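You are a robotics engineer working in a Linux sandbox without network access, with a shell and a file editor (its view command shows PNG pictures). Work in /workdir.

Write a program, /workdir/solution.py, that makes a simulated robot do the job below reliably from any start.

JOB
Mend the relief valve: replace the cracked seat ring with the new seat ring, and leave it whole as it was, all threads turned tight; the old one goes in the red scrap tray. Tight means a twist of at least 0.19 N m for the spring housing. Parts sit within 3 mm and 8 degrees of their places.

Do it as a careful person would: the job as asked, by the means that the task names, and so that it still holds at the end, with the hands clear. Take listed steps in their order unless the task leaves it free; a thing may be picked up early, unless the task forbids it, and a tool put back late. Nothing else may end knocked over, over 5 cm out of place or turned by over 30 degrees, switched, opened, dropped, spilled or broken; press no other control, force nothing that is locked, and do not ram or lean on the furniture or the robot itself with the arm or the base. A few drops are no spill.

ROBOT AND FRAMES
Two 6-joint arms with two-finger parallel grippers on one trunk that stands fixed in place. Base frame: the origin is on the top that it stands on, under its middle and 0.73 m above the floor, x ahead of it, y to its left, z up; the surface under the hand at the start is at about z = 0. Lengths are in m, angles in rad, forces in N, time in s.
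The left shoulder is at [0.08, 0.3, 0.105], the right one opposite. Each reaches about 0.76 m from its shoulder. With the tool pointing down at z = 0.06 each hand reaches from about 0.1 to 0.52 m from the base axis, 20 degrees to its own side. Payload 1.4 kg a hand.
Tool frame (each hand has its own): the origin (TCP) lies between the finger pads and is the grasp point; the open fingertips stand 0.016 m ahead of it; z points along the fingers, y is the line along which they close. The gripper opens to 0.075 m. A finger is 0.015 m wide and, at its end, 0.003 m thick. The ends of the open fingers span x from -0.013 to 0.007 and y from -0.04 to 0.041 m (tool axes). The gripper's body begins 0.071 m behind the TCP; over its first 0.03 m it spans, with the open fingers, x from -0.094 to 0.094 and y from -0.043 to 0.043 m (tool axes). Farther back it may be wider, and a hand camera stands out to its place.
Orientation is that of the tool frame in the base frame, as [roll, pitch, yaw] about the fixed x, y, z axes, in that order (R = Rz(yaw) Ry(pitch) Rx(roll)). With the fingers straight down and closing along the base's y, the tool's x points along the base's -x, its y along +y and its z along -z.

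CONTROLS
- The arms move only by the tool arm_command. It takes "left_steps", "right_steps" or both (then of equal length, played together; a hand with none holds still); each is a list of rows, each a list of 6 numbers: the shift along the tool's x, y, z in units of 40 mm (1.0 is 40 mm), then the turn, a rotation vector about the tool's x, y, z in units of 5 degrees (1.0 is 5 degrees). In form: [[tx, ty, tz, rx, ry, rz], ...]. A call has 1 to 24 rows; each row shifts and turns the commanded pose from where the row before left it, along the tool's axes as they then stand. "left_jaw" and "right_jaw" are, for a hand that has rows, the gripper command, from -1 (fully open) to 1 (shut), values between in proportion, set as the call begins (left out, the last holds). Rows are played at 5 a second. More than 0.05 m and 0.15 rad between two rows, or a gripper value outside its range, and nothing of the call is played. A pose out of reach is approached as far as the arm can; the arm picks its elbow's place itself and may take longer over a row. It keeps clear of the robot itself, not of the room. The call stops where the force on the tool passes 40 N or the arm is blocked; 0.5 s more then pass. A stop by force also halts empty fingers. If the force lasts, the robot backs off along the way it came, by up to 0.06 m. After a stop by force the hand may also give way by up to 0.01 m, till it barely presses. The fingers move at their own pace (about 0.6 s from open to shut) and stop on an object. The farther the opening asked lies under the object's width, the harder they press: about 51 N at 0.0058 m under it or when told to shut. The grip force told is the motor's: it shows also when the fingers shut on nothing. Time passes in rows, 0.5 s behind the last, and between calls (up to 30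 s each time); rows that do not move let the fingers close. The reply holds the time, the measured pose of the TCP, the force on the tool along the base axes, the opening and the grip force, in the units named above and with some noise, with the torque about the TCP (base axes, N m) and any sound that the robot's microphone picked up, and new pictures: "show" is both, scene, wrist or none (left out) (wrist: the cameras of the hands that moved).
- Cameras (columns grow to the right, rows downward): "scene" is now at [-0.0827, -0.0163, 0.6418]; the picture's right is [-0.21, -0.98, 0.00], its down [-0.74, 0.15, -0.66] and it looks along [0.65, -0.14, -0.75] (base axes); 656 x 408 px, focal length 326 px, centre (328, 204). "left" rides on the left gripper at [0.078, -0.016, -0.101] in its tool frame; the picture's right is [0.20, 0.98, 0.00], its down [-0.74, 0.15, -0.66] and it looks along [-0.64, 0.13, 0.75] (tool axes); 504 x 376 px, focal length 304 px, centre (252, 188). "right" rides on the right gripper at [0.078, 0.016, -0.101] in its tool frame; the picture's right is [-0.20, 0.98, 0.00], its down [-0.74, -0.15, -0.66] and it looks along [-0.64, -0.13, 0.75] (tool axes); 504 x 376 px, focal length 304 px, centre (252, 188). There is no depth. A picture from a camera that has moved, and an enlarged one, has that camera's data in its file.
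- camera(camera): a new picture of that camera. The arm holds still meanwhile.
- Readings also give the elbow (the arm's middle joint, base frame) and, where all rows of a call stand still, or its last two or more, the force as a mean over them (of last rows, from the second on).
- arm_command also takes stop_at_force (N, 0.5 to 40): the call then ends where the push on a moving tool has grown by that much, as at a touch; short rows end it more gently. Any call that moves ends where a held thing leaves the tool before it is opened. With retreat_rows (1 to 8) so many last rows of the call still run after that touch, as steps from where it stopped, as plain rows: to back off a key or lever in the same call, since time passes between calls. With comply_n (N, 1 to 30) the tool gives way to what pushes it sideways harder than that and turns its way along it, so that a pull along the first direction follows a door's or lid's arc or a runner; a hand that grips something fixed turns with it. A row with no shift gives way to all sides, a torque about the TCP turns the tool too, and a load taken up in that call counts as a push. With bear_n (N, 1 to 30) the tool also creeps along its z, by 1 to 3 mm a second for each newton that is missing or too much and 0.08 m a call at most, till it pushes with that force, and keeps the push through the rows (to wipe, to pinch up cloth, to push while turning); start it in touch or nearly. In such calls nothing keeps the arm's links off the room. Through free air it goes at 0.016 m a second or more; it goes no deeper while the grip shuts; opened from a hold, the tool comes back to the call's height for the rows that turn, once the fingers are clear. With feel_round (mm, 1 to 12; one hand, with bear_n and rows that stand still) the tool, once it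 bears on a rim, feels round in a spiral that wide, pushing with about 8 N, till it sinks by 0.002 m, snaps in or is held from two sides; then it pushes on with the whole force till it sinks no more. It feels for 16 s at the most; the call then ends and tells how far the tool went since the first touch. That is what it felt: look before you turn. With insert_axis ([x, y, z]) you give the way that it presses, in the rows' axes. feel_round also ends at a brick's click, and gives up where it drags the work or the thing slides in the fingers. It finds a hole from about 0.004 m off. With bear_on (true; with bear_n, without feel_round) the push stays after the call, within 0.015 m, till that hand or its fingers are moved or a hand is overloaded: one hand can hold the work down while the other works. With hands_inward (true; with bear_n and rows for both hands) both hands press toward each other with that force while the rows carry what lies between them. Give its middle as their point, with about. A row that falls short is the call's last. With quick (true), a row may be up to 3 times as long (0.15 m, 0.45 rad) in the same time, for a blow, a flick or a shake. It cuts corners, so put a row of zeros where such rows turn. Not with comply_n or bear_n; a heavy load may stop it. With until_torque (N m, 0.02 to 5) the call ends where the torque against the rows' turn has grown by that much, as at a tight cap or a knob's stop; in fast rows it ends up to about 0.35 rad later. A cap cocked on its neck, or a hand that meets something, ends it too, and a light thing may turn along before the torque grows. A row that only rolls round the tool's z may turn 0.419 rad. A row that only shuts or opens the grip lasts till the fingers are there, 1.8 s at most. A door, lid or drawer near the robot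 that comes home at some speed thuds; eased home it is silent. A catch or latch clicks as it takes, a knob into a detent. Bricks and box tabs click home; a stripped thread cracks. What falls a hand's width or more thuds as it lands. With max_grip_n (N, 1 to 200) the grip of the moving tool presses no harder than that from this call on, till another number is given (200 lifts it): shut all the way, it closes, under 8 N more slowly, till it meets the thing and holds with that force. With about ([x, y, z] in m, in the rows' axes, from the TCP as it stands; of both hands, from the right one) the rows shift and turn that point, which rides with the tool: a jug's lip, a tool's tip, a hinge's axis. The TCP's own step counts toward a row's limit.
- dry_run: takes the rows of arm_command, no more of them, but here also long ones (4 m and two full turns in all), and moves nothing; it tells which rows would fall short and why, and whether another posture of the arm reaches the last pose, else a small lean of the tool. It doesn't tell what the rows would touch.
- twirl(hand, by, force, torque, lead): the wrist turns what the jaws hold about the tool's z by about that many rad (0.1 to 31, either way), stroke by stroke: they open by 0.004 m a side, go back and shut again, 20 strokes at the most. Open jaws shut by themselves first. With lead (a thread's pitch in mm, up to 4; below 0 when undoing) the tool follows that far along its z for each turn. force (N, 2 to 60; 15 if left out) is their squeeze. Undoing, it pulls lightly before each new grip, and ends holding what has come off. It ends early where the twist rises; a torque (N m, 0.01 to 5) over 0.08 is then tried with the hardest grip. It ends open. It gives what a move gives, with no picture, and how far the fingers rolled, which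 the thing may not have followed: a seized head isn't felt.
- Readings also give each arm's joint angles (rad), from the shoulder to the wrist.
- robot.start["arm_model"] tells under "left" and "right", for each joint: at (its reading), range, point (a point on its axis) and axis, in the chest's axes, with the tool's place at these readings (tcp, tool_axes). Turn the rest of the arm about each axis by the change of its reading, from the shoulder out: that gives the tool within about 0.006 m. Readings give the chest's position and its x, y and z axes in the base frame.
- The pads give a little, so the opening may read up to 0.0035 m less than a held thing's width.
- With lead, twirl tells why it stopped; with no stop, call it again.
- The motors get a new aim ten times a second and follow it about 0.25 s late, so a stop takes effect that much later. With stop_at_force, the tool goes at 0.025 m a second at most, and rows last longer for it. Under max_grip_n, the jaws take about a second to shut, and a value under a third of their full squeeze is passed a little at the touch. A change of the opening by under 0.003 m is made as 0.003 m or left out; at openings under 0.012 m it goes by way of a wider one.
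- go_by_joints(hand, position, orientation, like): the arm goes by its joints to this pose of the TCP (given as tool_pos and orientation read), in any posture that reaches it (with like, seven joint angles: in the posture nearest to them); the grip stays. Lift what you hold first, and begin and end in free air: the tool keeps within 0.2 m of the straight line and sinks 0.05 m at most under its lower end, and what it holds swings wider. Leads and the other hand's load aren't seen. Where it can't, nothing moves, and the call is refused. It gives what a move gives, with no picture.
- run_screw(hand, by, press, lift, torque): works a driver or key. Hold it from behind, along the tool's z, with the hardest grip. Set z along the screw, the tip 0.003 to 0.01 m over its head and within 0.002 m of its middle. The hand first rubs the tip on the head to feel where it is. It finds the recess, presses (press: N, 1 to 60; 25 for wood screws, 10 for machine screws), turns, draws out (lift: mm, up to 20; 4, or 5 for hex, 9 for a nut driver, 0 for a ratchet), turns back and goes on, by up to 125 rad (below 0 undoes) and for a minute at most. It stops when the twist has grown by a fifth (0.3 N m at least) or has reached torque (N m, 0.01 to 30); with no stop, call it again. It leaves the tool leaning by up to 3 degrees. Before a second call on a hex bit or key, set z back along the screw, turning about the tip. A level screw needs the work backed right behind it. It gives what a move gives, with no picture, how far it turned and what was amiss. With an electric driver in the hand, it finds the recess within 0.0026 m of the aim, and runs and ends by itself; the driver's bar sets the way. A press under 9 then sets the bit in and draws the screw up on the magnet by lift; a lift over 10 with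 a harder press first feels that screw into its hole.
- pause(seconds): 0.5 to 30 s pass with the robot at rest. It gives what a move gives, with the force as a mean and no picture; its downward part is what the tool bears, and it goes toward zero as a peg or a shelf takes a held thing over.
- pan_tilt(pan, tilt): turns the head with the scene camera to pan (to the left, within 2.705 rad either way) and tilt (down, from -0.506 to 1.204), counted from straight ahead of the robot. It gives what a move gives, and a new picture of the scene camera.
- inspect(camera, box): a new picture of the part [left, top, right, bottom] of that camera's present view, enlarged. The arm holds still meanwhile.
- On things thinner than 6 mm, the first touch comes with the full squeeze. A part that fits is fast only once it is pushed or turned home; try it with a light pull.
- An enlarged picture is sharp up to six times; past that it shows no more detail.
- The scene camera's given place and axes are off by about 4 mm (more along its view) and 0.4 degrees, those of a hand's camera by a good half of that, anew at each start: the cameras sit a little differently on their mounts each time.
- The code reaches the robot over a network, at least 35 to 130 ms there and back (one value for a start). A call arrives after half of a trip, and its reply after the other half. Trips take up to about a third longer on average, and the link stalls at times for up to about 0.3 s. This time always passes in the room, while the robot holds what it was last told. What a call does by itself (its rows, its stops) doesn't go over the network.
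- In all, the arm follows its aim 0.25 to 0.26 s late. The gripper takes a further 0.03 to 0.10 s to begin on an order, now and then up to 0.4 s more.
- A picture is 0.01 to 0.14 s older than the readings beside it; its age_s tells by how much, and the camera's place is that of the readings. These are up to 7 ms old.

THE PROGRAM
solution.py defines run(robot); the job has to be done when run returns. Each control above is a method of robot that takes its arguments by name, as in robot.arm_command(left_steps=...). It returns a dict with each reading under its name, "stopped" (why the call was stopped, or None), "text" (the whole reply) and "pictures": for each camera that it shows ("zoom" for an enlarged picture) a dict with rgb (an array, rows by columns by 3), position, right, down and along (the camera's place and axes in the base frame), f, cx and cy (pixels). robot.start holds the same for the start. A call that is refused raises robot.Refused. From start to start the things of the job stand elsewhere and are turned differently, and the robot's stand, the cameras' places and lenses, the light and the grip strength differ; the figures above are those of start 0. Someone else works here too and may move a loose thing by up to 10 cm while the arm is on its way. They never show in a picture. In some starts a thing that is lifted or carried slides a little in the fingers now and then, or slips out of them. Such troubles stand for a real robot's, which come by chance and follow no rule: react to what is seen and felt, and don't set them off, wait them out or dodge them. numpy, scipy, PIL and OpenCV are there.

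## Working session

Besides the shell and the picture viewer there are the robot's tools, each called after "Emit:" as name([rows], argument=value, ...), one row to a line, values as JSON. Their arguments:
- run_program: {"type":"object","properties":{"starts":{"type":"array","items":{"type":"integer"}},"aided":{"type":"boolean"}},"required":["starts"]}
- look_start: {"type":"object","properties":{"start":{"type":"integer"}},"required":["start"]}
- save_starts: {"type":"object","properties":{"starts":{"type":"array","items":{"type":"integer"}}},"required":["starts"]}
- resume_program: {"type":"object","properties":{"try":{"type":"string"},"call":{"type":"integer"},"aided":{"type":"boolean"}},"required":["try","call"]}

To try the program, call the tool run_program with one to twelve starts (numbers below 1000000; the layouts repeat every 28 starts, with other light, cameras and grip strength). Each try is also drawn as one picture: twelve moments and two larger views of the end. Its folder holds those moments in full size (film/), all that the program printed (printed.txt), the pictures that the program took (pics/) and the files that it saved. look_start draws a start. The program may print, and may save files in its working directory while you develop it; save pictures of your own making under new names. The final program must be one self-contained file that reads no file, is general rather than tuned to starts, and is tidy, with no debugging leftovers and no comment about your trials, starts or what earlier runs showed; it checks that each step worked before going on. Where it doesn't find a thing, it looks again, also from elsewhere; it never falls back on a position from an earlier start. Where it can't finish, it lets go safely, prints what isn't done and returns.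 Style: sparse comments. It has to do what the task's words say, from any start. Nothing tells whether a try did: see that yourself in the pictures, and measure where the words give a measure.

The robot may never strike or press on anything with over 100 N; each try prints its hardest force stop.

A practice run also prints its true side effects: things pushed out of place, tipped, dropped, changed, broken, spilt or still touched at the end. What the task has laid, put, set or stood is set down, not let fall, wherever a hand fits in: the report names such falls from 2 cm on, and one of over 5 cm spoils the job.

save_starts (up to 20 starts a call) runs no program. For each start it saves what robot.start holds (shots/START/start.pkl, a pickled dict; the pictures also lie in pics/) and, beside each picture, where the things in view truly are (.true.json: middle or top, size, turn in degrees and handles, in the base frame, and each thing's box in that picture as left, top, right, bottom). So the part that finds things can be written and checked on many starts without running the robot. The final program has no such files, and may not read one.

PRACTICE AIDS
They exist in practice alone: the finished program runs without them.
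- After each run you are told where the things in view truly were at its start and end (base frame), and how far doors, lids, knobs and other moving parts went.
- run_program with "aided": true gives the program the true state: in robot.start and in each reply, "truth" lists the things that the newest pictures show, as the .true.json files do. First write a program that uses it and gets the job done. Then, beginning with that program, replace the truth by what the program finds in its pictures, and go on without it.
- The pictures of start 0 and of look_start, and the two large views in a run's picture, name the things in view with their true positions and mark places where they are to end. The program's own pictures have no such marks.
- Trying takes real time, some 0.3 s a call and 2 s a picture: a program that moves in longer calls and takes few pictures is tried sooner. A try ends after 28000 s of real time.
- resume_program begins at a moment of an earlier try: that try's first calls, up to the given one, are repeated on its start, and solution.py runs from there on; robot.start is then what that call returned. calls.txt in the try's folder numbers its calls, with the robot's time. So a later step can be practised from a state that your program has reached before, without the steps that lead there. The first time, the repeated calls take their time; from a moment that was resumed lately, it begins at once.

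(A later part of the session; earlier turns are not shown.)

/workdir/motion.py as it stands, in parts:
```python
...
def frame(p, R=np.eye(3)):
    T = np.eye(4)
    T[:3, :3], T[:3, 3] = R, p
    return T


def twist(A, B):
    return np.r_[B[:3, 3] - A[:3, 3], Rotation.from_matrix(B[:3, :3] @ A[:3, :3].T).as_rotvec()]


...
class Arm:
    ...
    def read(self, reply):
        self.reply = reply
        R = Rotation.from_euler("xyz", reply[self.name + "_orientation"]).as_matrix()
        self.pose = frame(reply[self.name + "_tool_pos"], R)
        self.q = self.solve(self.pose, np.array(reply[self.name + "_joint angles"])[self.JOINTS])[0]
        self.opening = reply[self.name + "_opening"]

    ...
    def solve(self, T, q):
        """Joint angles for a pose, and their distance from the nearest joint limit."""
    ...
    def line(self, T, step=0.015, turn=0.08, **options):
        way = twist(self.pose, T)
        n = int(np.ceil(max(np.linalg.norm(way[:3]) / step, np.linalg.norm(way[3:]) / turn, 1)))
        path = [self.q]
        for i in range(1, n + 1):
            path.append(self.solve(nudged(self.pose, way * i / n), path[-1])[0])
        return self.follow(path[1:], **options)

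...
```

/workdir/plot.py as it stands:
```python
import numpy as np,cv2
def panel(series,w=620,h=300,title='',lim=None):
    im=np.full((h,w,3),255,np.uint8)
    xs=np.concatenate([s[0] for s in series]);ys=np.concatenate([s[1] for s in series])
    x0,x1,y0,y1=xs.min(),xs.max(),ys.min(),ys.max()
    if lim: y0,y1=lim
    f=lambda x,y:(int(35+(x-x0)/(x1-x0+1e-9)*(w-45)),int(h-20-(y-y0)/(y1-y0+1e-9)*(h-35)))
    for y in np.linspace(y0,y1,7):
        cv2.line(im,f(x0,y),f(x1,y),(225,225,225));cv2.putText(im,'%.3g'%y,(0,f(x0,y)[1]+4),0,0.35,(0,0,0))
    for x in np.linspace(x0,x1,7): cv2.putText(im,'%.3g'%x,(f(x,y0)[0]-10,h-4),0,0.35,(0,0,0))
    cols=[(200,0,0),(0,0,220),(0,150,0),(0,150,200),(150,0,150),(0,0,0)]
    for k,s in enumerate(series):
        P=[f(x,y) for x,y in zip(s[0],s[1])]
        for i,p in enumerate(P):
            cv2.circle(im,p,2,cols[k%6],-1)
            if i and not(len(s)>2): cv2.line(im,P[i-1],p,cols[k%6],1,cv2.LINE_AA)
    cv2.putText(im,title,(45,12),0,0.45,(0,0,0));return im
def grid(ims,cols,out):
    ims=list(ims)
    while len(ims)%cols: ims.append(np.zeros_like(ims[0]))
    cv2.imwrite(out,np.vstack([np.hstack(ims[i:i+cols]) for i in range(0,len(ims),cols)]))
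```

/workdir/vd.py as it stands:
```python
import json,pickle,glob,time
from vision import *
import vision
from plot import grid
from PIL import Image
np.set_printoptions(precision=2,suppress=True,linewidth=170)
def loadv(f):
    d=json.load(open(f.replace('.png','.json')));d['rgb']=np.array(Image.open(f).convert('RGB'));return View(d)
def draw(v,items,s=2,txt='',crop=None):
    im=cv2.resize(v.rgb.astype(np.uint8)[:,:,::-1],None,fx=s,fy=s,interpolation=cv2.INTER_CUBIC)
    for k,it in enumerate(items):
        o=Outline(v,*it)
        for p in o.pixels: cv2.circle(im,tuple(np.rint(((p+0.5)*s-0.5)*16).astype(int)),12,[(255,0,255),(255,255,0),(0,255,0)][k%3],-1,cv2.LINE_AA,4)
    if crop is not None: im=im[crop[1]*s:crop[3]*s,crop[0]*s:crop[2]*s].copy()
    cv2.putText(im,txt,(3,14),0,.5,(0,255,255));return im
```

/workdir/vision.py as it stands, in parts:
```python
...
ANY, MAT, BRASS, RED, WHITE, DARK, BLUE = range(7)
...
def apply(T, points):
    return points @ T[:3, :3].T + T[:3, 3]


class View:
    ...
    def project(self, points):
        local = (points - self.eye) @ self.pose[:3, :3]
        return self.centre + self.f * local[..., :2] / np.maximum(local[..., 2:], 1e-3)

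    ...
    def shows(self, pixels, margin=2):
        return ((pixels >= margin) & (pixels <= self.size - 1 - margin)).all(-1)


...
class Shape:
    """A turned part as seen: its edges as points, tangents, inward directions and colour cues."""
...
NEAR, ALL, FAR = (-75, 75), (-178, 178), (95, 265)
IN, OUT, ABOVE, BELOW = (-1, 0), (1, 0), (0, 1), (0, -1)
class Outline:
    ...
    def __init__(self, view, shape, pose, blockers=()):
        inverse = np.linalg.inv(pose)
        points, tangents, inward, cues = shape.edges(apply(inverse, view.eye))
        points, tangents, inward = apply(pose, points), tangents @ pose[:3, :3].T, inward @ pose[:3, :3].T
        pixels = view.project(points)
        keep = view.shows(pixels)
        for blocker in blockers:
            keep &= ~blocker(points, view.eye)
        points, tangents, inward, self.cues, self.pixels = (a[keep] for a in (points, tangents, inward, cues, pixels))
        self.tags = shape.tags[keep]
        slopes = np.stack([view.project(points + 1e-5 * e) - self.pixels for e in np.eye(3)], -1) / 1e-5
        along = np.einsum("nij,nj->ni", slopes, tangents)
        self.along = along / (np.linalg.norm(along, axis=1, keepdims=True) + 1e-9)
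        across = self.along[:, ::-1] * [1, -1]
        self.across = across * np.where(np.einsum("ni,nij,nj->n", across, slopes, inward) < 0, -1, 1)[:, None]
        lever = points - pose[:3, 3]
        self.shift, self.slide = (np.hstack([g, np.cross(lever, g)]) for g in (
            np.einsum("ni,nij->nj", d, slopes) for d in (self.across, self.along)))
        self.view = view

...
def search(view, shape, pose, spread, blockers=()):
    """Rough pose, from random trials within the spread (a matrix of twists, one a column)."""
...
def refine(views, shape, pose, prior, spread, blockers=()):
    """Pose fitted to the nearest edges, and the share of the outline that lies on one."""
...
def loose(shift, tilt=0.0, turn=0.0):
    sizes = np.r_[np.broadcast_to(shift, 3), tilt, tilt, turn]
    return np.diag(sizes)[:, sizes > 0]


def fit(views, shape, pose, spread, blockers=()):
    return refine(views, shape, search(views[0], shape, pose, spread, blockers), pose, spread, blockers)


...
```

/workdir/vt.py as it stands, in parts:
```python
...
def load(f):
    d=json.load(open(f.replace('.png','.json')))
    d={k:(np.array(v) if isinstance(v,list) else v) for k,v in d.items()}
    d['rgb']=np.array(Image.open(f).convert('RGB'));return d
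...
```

View /workdir/tmp/m.png

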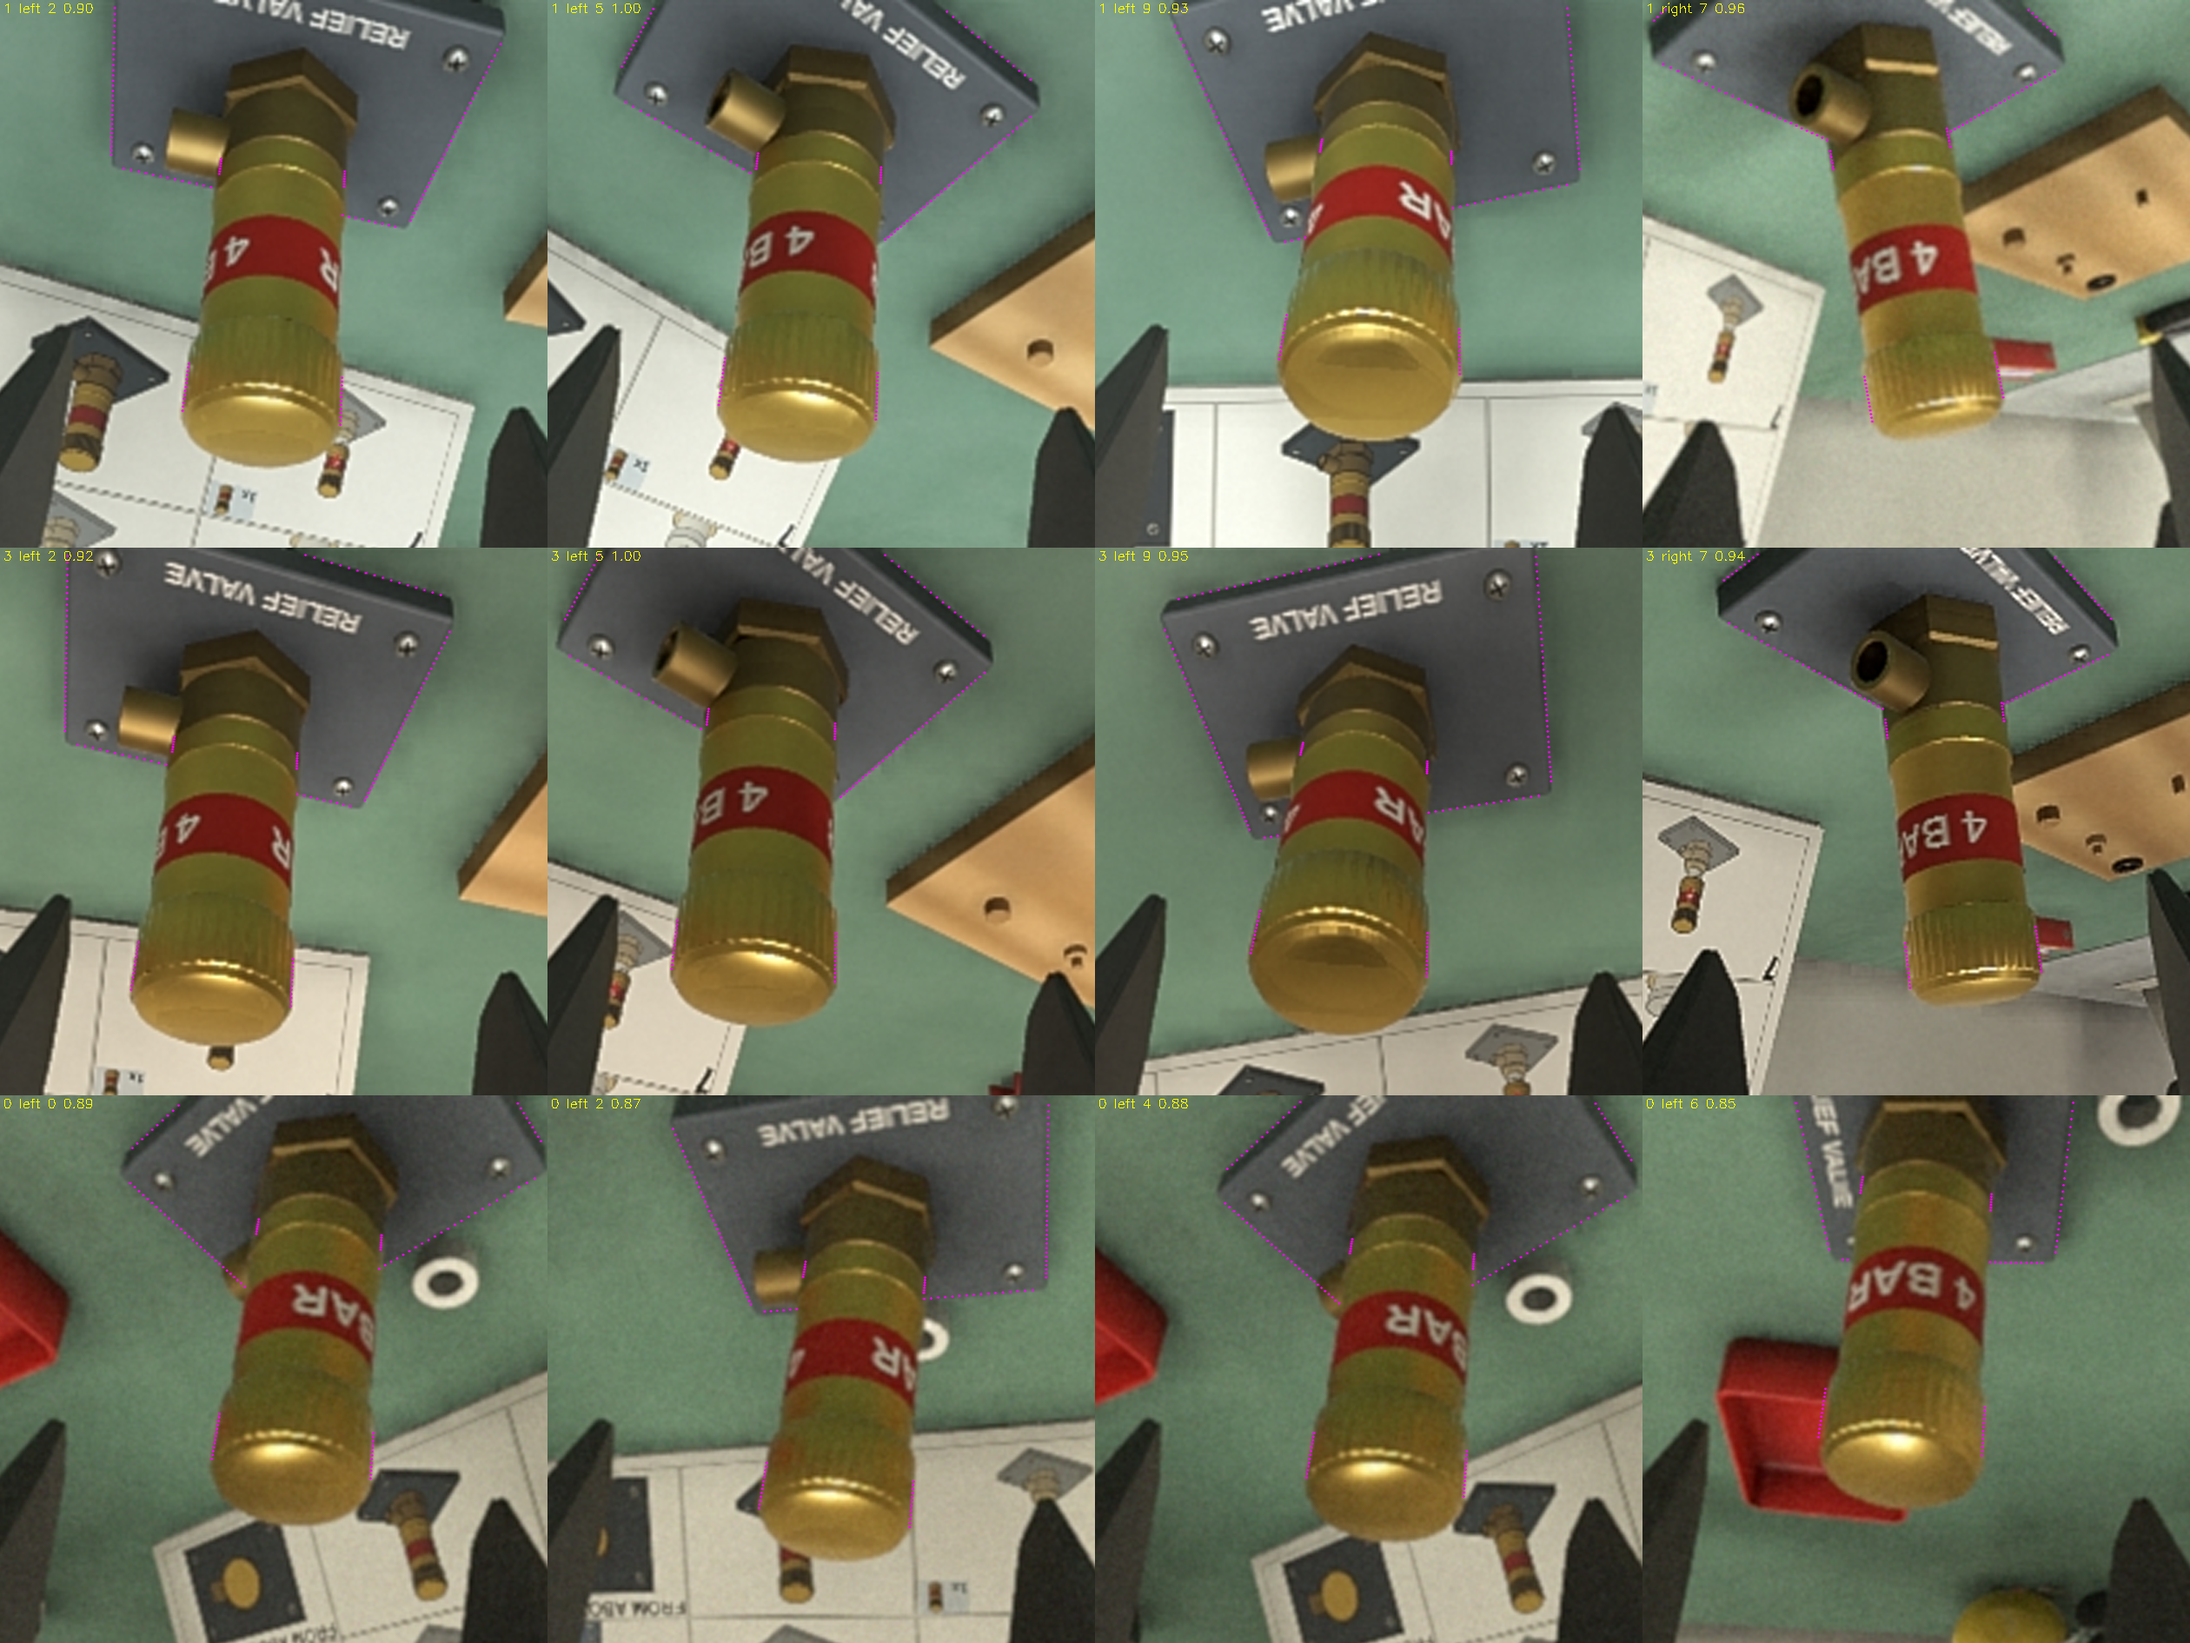

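```bash
cd /workdir && cat > rz.py <<'E'
from vd import *
def rzmap(v,T,rs,zs,kind,span=(-70,70)):
    eye=apply(np.linalg.inv(T),v.eye);fac=np.arctan2(eye[1],eye[0]);d=np.hypot(*eye[:2])
    img=cv2.GaussianBlur(v.rgb,(0,0),0.8)
    gx=cv2.Sobel(img,cv2.CV_32F,1,0)/8;gy=cv2.Sobel(img,cv2.CV_32F,0,1)/8
    R,Z=np.meshgrid(rs,zs);acc=np.zeros_like(R);cnt=np.zeros_like(R)
    for a in (np.radians(np.linspace(*span,40)) if kind=='rim' else (-1,1)):
        A=fac+(a+0*R if kind=='rim' else a*np.arccos(R/d))
        P=np.stack([R*np.cos(A),R*np.sin(A),Z],-1);t=np.stack([-np.sin(A),np.cos(A),0*A],-1) if kind=='rim' else UP
        u=v.project(apply(T,P));w=v.project(apply(T,P+1e-5*t))-u;w/=np.linalg.norm(w,axis=-1,keepdims=True)
        u32=u.astype(np.float32)
        g=np.linalg.norm(cv2.remap(gx,u32,None,1)*w[...,1:]-cv2.remap(gy,u32,None,1)*w[...,:1],axis=-1)
        ok=v.shows(u);acc+=ok*g/(g+10);cnt+=ok
    return acc,cnt
def showmap(M,rs,zs,txt,k=1):
    im=np.clip(M/np.percentile(M,99.8)*255,0,255).astype(np.uint8)[::-1];im=cv2.cvtColor(cv2.resize(im,None,fx=k,fy=k),cv2.COLOR_GRAY2BGR)
    H,W=im.shape[:2]
    for r in np.arange(np.ceil(rs[0]*1e3),rs[-1]*1e3):
        x=int((r*1e-3-rs[0])/(rs[1]-rs[0])*k+k/2);cv2.line(im,(x,0),(x,H),(0,90,0) if r%5 else (0,0,255),1) if r%5==0 else cv2.line(im,(x,H-10),(x,H),(0,255,0))
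        if r%5==0: cv2.putText(im,'%d'%r,(x,H-12),0,.4,(0,255,255))
    for z in np.arange(np.ceil(zs[0]*1e3),zs[-1]*1e3):
        y=H-1-int((z*1e-3-zs[0])/(zs[1]-zs[0])*k+k/2);cv2.line(im,(0,y),(W if z%10==0 else 8,y),(0,0,255) if z%10==0 else (0,255,0))
        if z%5==0: cv2.putText(im,'%d'%z,(10,y),0,.4,(0,255,255))
    cv2.putText(im,txt,(40,14),0,.5,(0,255,255));return im
E
python - <<'E'
from rz import *
sets=[('011',['245_left','246_zoom']),('011',['251_left','252_zoom']),('011',['262_left','263_zoom','264_zoom']),('011',['266_left','267_zoom']),
('009',['198_right','199_zoom','200_zoom']),('009',['205_right','206_zoom','207_zoom']),('009',['212_right','213_zoom','214_zoom'])]
B=Shape(solids=[(0.0205,0.012,0.05),(0.0168,0.05,0.062),(0.0125,0.062,0.074)],lines=plate_outline,walls=[(0.0205,0.03,0.049,BRASS)])
ims=[];rs=np.arange(0.003,0.026,1e-4);zs=np.arange(0.03,0.1,1e-4);maps=[]
for run,fs in sets:
    vs=[loadv(f'runs/{run}_start1/pics/{f}.png') for f in fs];T0=frame([.33,.18,0])
    T,sup=fit(vs,B,T0,loose(0.012,0.04,0.04));print(fs,twist(T0,T)*1e3,sup)
    ims.append(draw(vs[0],[(B,T)],2,fs[0],(100,0,400,200)))
    maps.append([[rzmap(v,T,rs,zs,k) for v in vs[1:]] for k in ('rim','wall')])
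grid(ims,4,'tmp/m.png')
out=[]
for k in (0,1):
  for sel in ([0,1],[2,3],[4,5,6]):
    a=sum(m[0] for i in sel for m in maps[i][k]);c=sum(m[1] for i in sel for m in maps[i][k])
    out.append(showmap(a/(c+1e-6),rs,zs,f'{k} {sel}',2))
grid(out,6,'tmp/m2.png')
E
```

```text
['245_left', '246_zoom'] [ -0.37   0.89   2.4  -31.31  15.65  25.76] 0.7956989247311828
['251_left', '252_zoom'] [ -0.89   0.94   2.29 -10.82  -7.45  38.8 ] 0.8247422680412371
['262_left', '263_zoom', '264_zoom'] [ -1.28   0.55   2.95 -12.55  -8.98  37.64] 0.7370689655172413
['266_left', '267_zoom'] [ -0.11  -0.25   1.5  -42.34 -14.01  36.54] 0.6132596685082873
['198_right', '199_zoom', '200_zoom'] [  7.62 -11.66  -1.62 -40.92  -8.64  15.61] 0.7074468085106383
['205_right', '206_zoom', '207_zoom'] [  7.24  -9.64  -2.6  -52.56 -22.04 -21.05] 0.5720720720720721
['212_right', '213_zoom', '214_zoom'] [  5.13 -13.96   1.72 -48.55 -20.67  -8.28] 0.8782608695652174
```

View /workdir/tmp/m2.png

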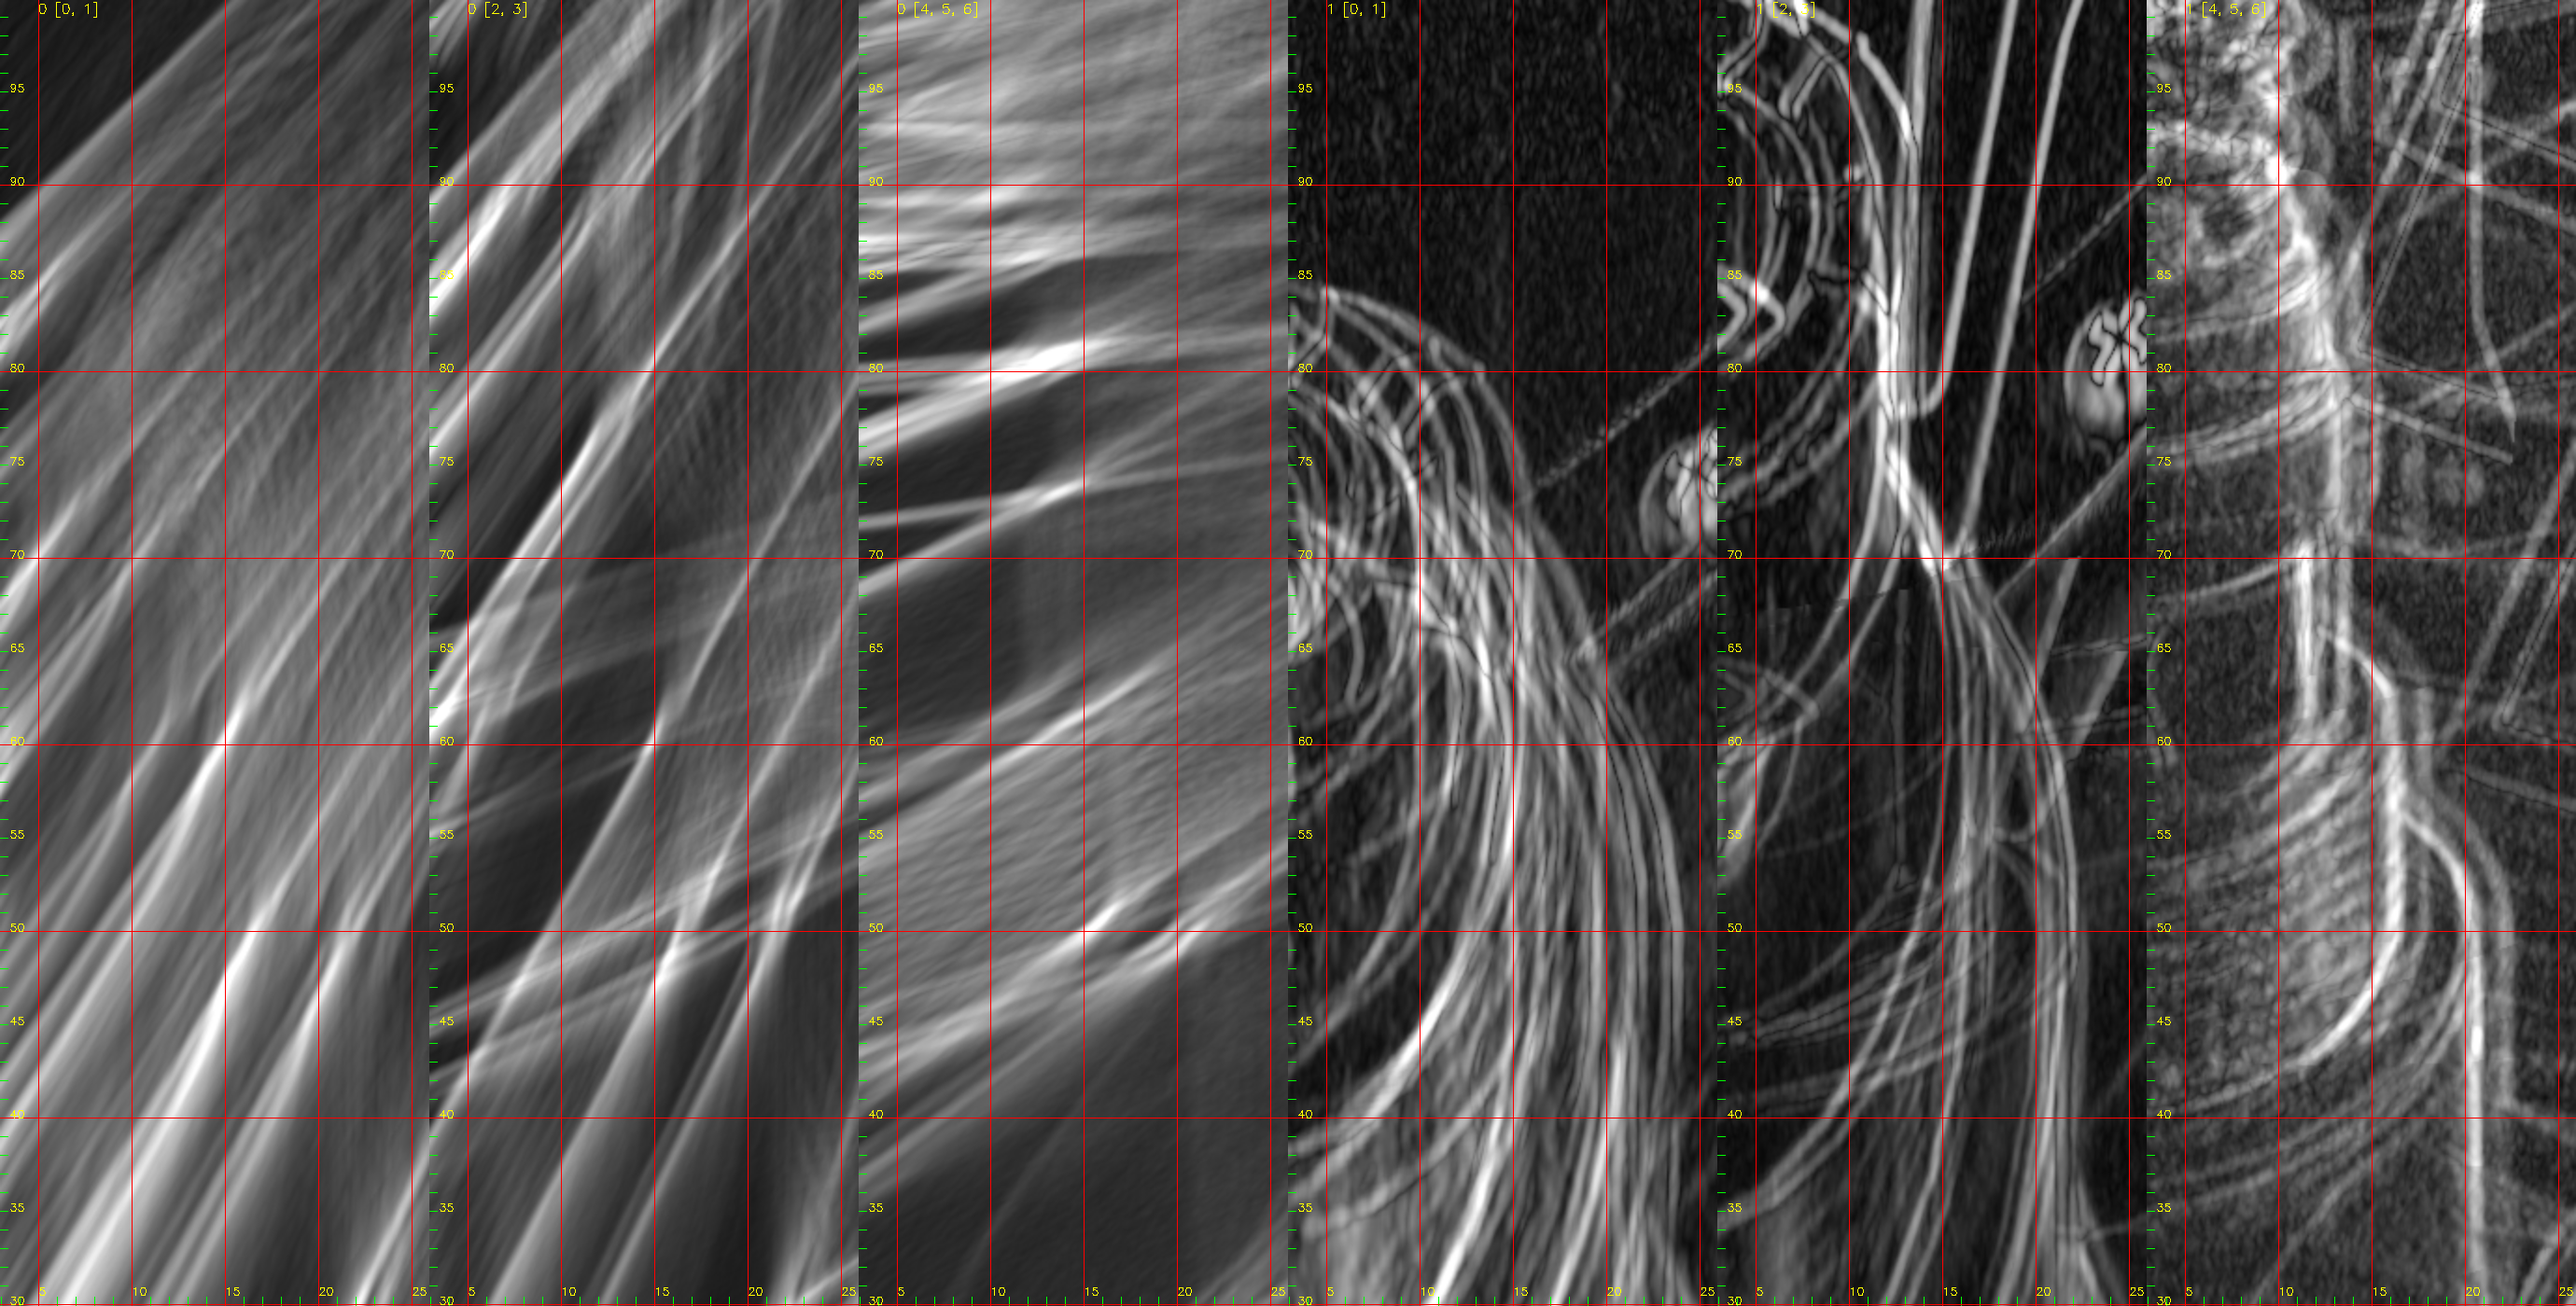

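```bash
cd /workdir && python - <<'E'
import re
s=open('vision.py').read()
s=s.replace("        self.tags = shape.tags[keep]\n","        self.tags, self.points = shape.tags[keep], points\n")
open('vision.py','w').write(s)
E
cat > ba.py <<'E'
from vd import *
def bundle(feats,sets,iters=6,verbose=True):
    """feats: name -> ['wall',r,z0,z1,cue] | ['rim',r,z,inward,span,cue,(sig_r,sig_z)]; sets: [views,pose,names,solids,plate,spread]"""
    names=list(feats);init={n:list(feats[n]) for n in names}
    def build(S):
        w=[n for n in S[2] if feats[n][0]=='wall'];r=[n for n in S[2] if feats[n][0]=='rim']
        sh=Shape(S[3],[tuple(feats[n][1:5]) for n in w],[tuple(feats[n][1:6]) for n in r],plate_outline if S[4] else None)
        return sh,([None]*4 if S[4] else [])+[n for n in w for _ in (0,1)]+r
    for it in range(iters):
        N=2*len(names);H=np.zeros((N,N));g=np.zeros(N);stats={}
        for S in sets:
            sh,tags=build(S)
            S[1],sup=refine(S[0],sh,S[1],S[1],S[5])
            outs,w,res,pull=refine.last
            A=np.vstack([o.shift for o in outs]);P=apply(np.linalg.inv(S[1]),np.vstack([o.points for o in outs]));tg=np.concatenate([o.tags for o in outs])
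            out=P*[1,1,0];out/=np.linalg.norm(out,axis=1)[:,None]
            B=np.zeros((len(A),N));R=S[1][:3,:3]
            for i,t in enumerate(tg):
                stats.setdefault(tags[t],[]).append((pull[i]>0.2,res[i]/np.linalg.norm(A[i,:3])*1e3))
                if tags[t] is None: continue
                k=names.index(tags[t]);B[i,2*k]=A[i,:3]@R@out[i]
                if feats[tags[t]][0]=='rim': B[i,2*k+1]=A[i,:3]@R[:,2]
            A=A@S[5];w=w/4
            AA=np.linalg.inv((A.T*w)@A+np.eye(A.shape[1]));BA=(B.T*w)@A
            H+=(B.T*w)@B-BA@AA@BA.T;g+=(B.T*w)@res-BA@AA@((A.T*w)@res)
        for k,n in enumerate(names):
            sg=feats[n][6] if feats[n][0]=='rim' and len(feats[n])>6 else (feats[n][5],1) if feats[n][0]=='wall' and len(feats[n])>5 else (1e-3,1e-3)
            for j in (0,1):
                H[2*k+j,2*k+j]+=1/sg[j]**2
                if feats[n][0]=='rim' or j==0: g[2*k+j]+=(init[n][1+j]-feats[n][1+j])/sg[j]**2
        d=np.linalg.solve(H,g)
        for k,n in enumerate(names):
            feats[n][1]+=d[2*k]
            if feats[n][0]=='rim': feats[n][2]+=d[2*k+1]
    sd=np.sqrt(np.diag(np.linalg.inv(H)))
    if verbose:
      for k,n in enumerate(names):
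        a=np.array(stats.get(n,[(0,0)]));print('%-10s r %.2f z %.2f  sd %.2f %.2f  n %d support %.2f rms %.2f'%(n,feats[n][1]*1e3,feats[n][2]*1e3,sd[2*k]*1e3,min(sd[2*k+1],.009)*1e3,len(a),a[:,0].mean(),np.sqrt((a[:,0]*a[:,1]**2).sum()/(a[:,0].sum()+1e-9))))
      if None in stats: a=np.array(stats[None]);print('plate support %.2f mean %.2f rms %.2f'%(a[:,0].mean(),a[a[:,0]>0,1].mean(),a[a[:,0]>0,1].std()))
    return build
E
python - <<'E'
from ba import *
m=1e-3
F=dict(bodyw=['wall',21*m,30*m,48*m,BRASS],bodyo=['rim',21*m,49.2*m,ABOVE,(-85,85),ANY],bodyi=['rim',20.2*m,50*m,IN,(-85,85),ANY,(1e-3,1e-5)],
 foot=['rim',16.3*m,50*m,IN,NEAR,ANY,(1e-3,1e-5)],bossw=['wall',16.5*m,52*m,60*m,ANY],bosst=['rim',15.6*m,62*m,IN,(-100,100),ANY,(1e-3,1e-5)],
 ringf=['rim',12.5*m,62.7*m,ABOVE,NEAR,ANY],ringw=['wall',12.5*m,64*m,72*m,ANY],ringo=['rim',12.4*m,73.3*m,IN,ALL,ANY],ringi=['rim',7*m,73.3*m,IN,ALL,ANY],
 spf=['rim',6.2*m,62*m,IN,NEAR,ANY,(1e-3,1e-5)],spt=['rim',6.2*m,65.5*m,IN,NEAR,ANY],
 discf=['rim',14*m,74.5*m,ABOVE,NEAR,ANY],discw=['wall',14*m,75*m,80*m,ANY],disct=['rim',14*m,80.3*m,ABOVE,NEAR,ANY],platef=['rim',13*m,81.2*m,ABOVE,NEAR,BRASS],platew=['wall',13*m,82*m,86*m,BRASS],platet=['rim',13*m,86.3*m,ABOVE,NEAR,ANY])
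body=['bodyw','bodyo','bodyi','foot','bossw','bosst'];sol=[(20.5*m,12*m,49*m),(15.5*m,49*m,61.8*m)]
ring=['ringf','ringw','ringo','ringi'];rs=[(6*m,62*m,66*m)]
stack=['ringf','ringw','discf','discw','disct','platef','platew','platet']
raw=[('011',['245_left','246_zoom'],body+ring,sol+[(11.5*m,62*m,73*m)]),('011',['251_left','252_zoom'],body+ring,sol+[(11.5*m,62*m,73*m)]),('011',['262_left','263_zoom','264_zoom'],body+['spf','spt'],sol),('011',['266_left','267_zoom'],body+['spf','spt'],sol),
('009',['198_right','199_zoom','200_zoom'],body+stack,sol+[(12*m,62*m,86*m)]),('009',['205_right','206_zoom','207_zoom'],body+stack,sol+[(12*m,62*m,86*m)]),('009',['212_right','213_zoom','214_zoom'],body+stack,sol+[(12*m,62*m,86*m)])]
sets=[[[loadv(f'runs/{run}_start1/pics/{f}.png') for f in fs],frame([.33,.18,0]),n,s,True,loose(0.012,0.04,0.04)] for run,fs,n,s in raw]
build=bundle(F,[],1,False)
for S in sets:
    sh=build(S)[0];T0=S[1]
    T=search(S[0][0],sh,T0,S[5]);T,_=refine(S[0][:1],sh,T,T0,S[5]);T=search(S[0][1],sh,T,loose(0.001,0.012,0.005));S[1]=T
build=bundle(F,sets)
for S in sets: print(twist(frame([.33,.18,0]),S[1])*1e3)
grid([draw(S[0][-1 if i in(4,5,6) else 1],[(build(S)[0],S[1])],2) for i,S in enumerate(sets) if i],2,'tmp/m.png')
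E
```

```text
bodyw      r 21.34 z 30.00  sd 0.04 1.00  n 396 support 0.45 rms 0.22
bodyo      r 21.44 z 49.27  sd 0.04 0.05  n 634 support 0.95 rms 0.14
bodyi      r 20.85 z 50.00  sd 0.04 0.01  n 627 support 0.80 rms 0.19
foot       r 16.65 z 50.00  sd 0.04 0.01  n 443 support 0.81 rms 0.17
bossw      r 16.96 z 52.00  sd 0.03 1.00  n 201 support 0.94 rms 0.16
bosst      r 16.13 z 62.00  sd 0.03 0.01  n 611 support 0.81 rms 0.13
ringf      r 12.69 z 62.49  sd 0.07 0.07  n 270 support 0.80 rms 0.16
ringw      r 12.48 z 64.00  sd 0.05 1.00  n 120 support 0.93 rms 0.16
ringo      r 12.54 z 72.99  sd 0.04 0.10  n 204 support 1.00 rms 0.12
ringi      r 7.00 z 73.30  sd 1.00 1.00  n 1 support 0.00 rms 0.00
spf        r 6.60 z 62.00  sd 0.06 0.01  n 60 support 0.80 rms 0.11
spt        r 6.32 z 65.63  sd 0.15 0.22  n 59 support 0.53 rms 0.14
discf      r 13.98 z 73.79  sd 0.12 0.08  n 150 support 0.99 rms 0.10
discw      r 14.06 z 75.00  sd 0.07 1.00  n 48 support 0.81 rms 0.16
disct      r 14.03 z 80.41  sd 0.13 0.08  n 150 support 0.90 rms 0.22
platef     r 12.81 z 81.04  sd 0.15 0.09  n 138 support 0.86 rms 0.18
platew     r 12.87 z 82.00  sd 0.08 1.00  n 36 support 0.97 rms 0.17
platet     r 13.03 z 86.40  sd 0.15 0.08  n 138 support 0.75 rms 0.20
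plate support 0.89 mean -0.03 rms 0.14
[-0.89  0.36  2.4  -4.07 -9.74 43.92]
[ -1.     0.82   2.39  -2.26 -10.75  43.64]
[-1.38  0.39  3.05 -3.18 -9.52 42.27]
[ -1.68  -0.28   2.58 -26.32   1.09  39.12]
[  7.34 -11.5   -1.26 -52.61 -13.     5.  ]
[  7.74  -9.76  -2.79 -48.24 -12.97  -1.74]
[  7.86 -10.99  -0.53 -50.27 -15.18  -1.65]
```

View /workdir/tmp/m.png

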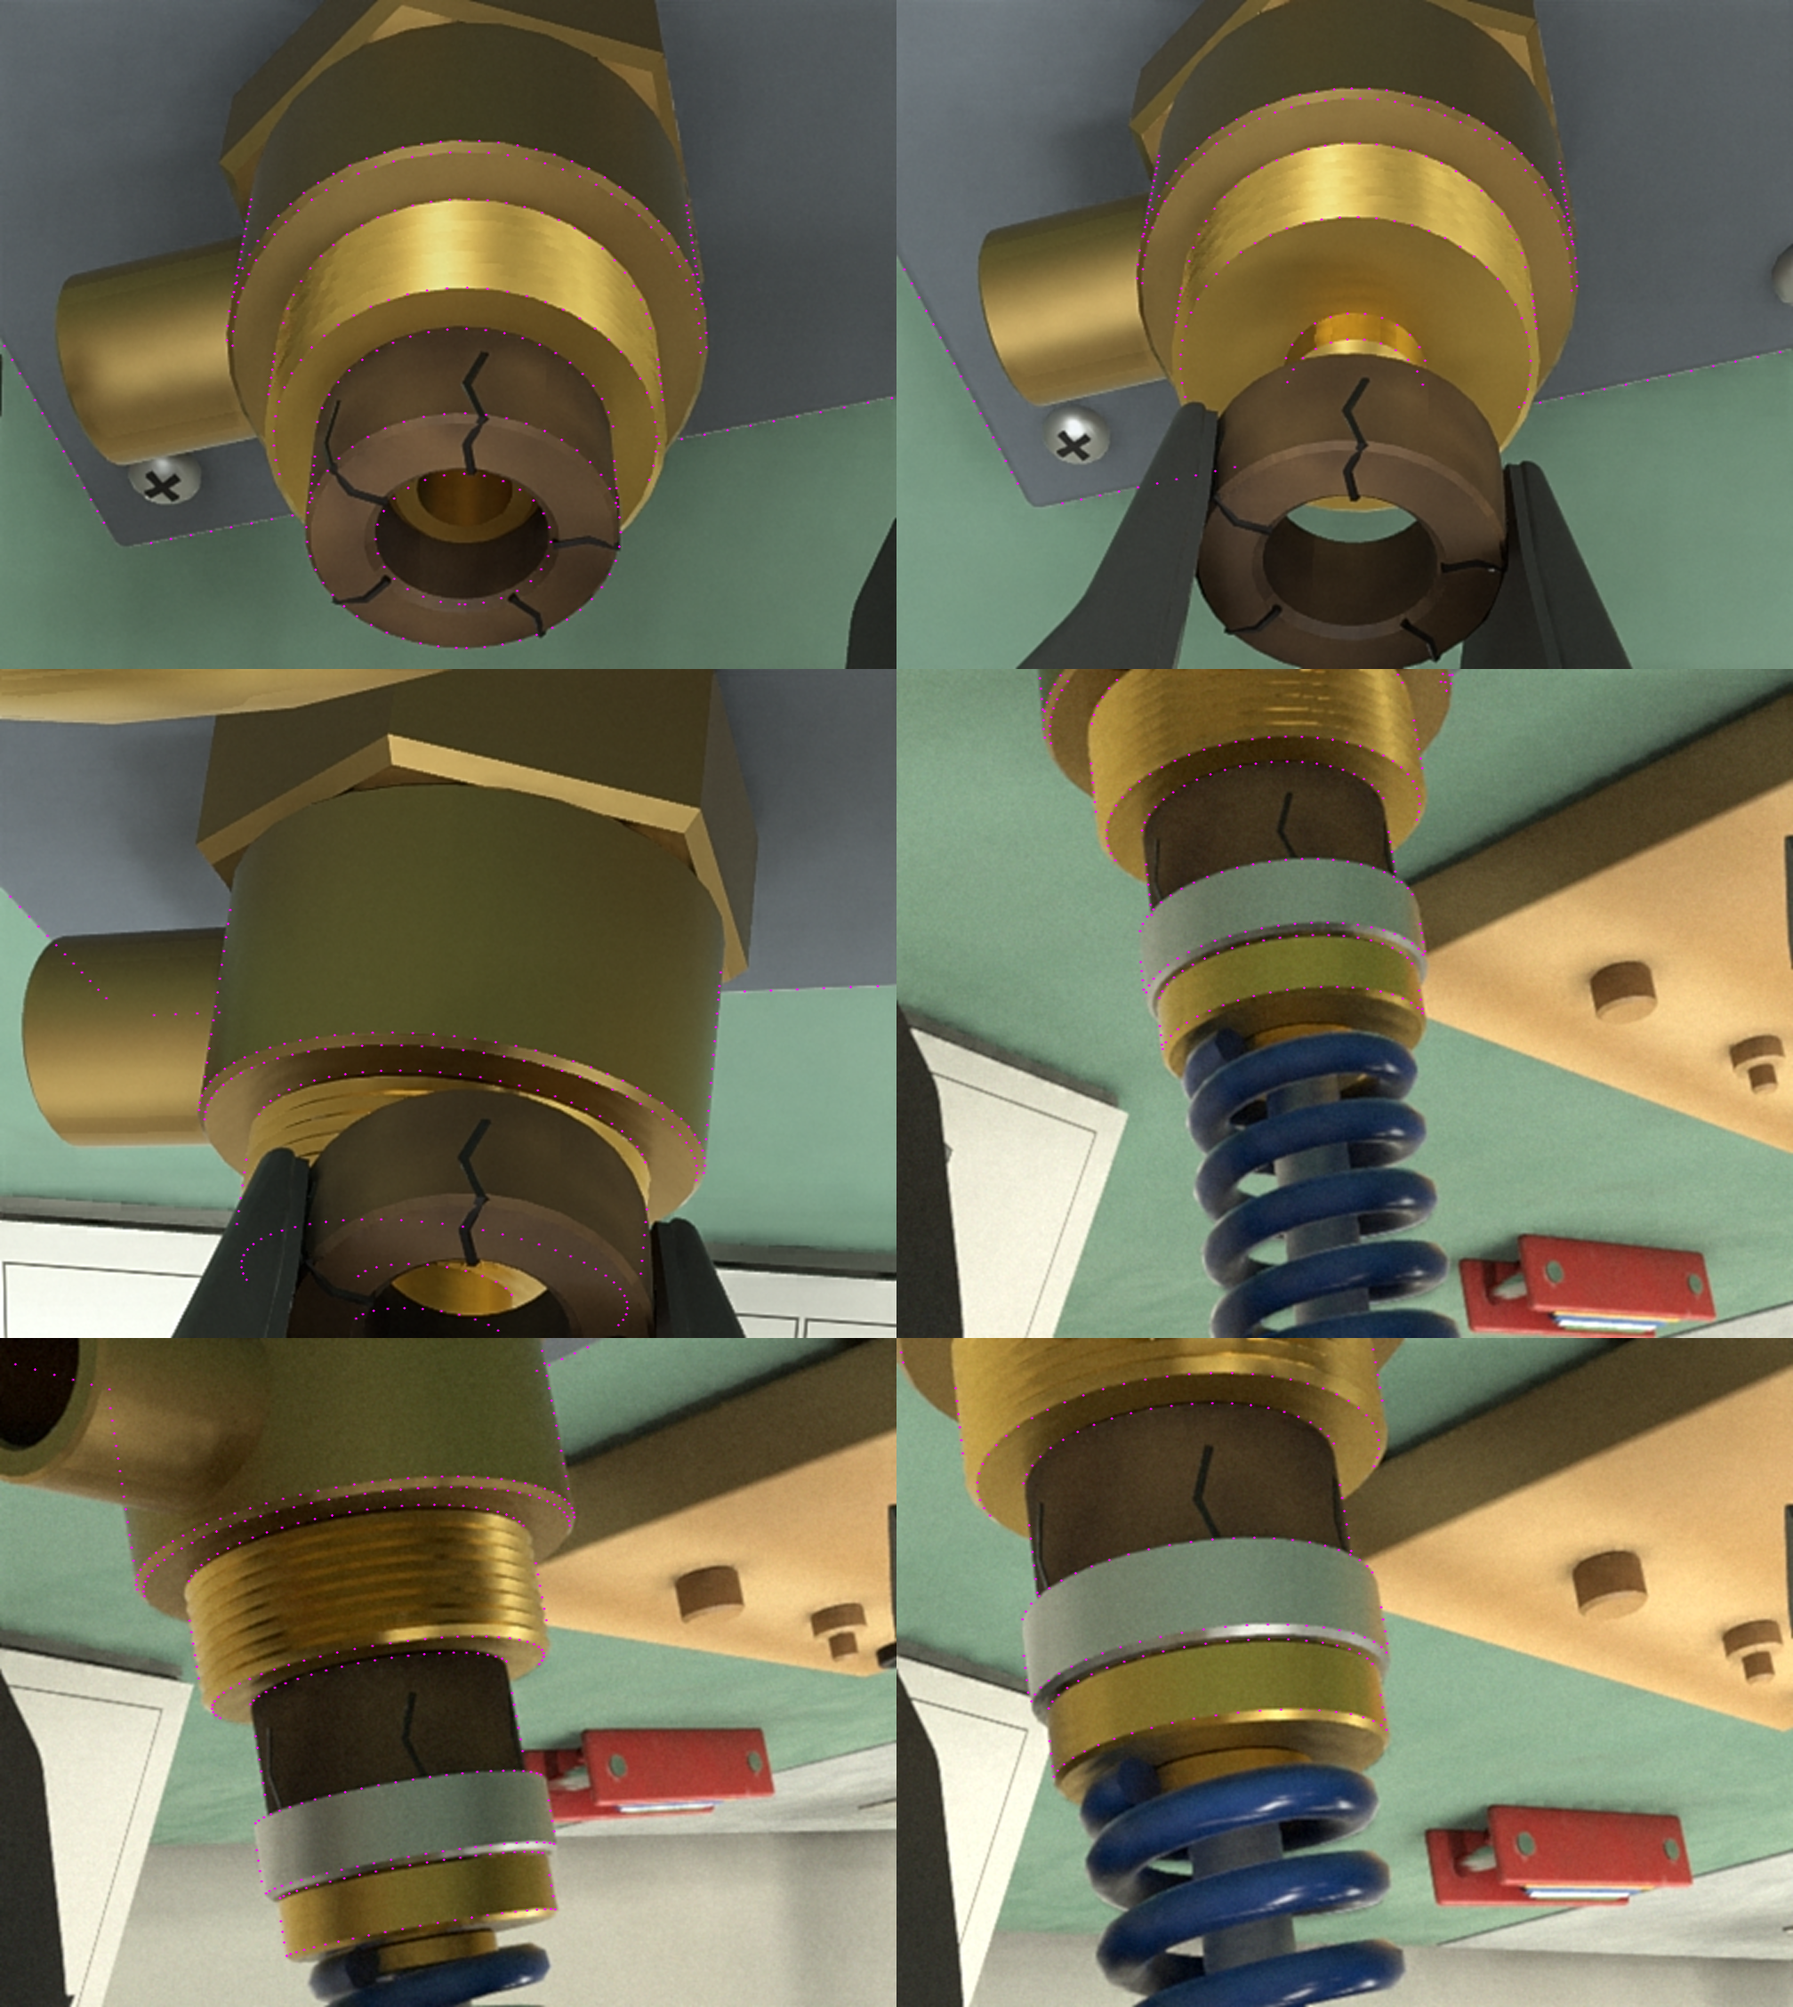

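```bash
cd /workdir && python - <<'E'
from rz import *
sh=Shape([(0.02,0.012,0.14)],[(0.0214,0.045,0.06,BRASS),(0.0222,0.122,0.138,BRASS)],[],plate_outline)
rs=np.arange(0.012,0.027,1e-4);zs=np.arange(0.04,0.15,1e-4);acc={}
for s in (1,3,2):
    V,am,log=pickle.load(open(f'runs/012_start{s}/log.pkl','rb'))
    for l in [l for l in log if l[1]<100]:
        v=View(l[4]);T0=frame([V[0],V[1],0])
        T,sup=fit([v],sh,T0,loose(0.012,0.04,0.04))
        for k in ('rim','wall'):
            a,c=rzmap(v,T,rs,zs,k);b=acc.setdefault((k,s),[0,0]);b[0]+=a;b[1]+=c
grid([showmap(a/(c+1e-6),rs,zs,str(k),1.5) for k,(a,c) in sorted(acc.items())],6,'tmp/m2.png')
E
```

```text
(no output)
```

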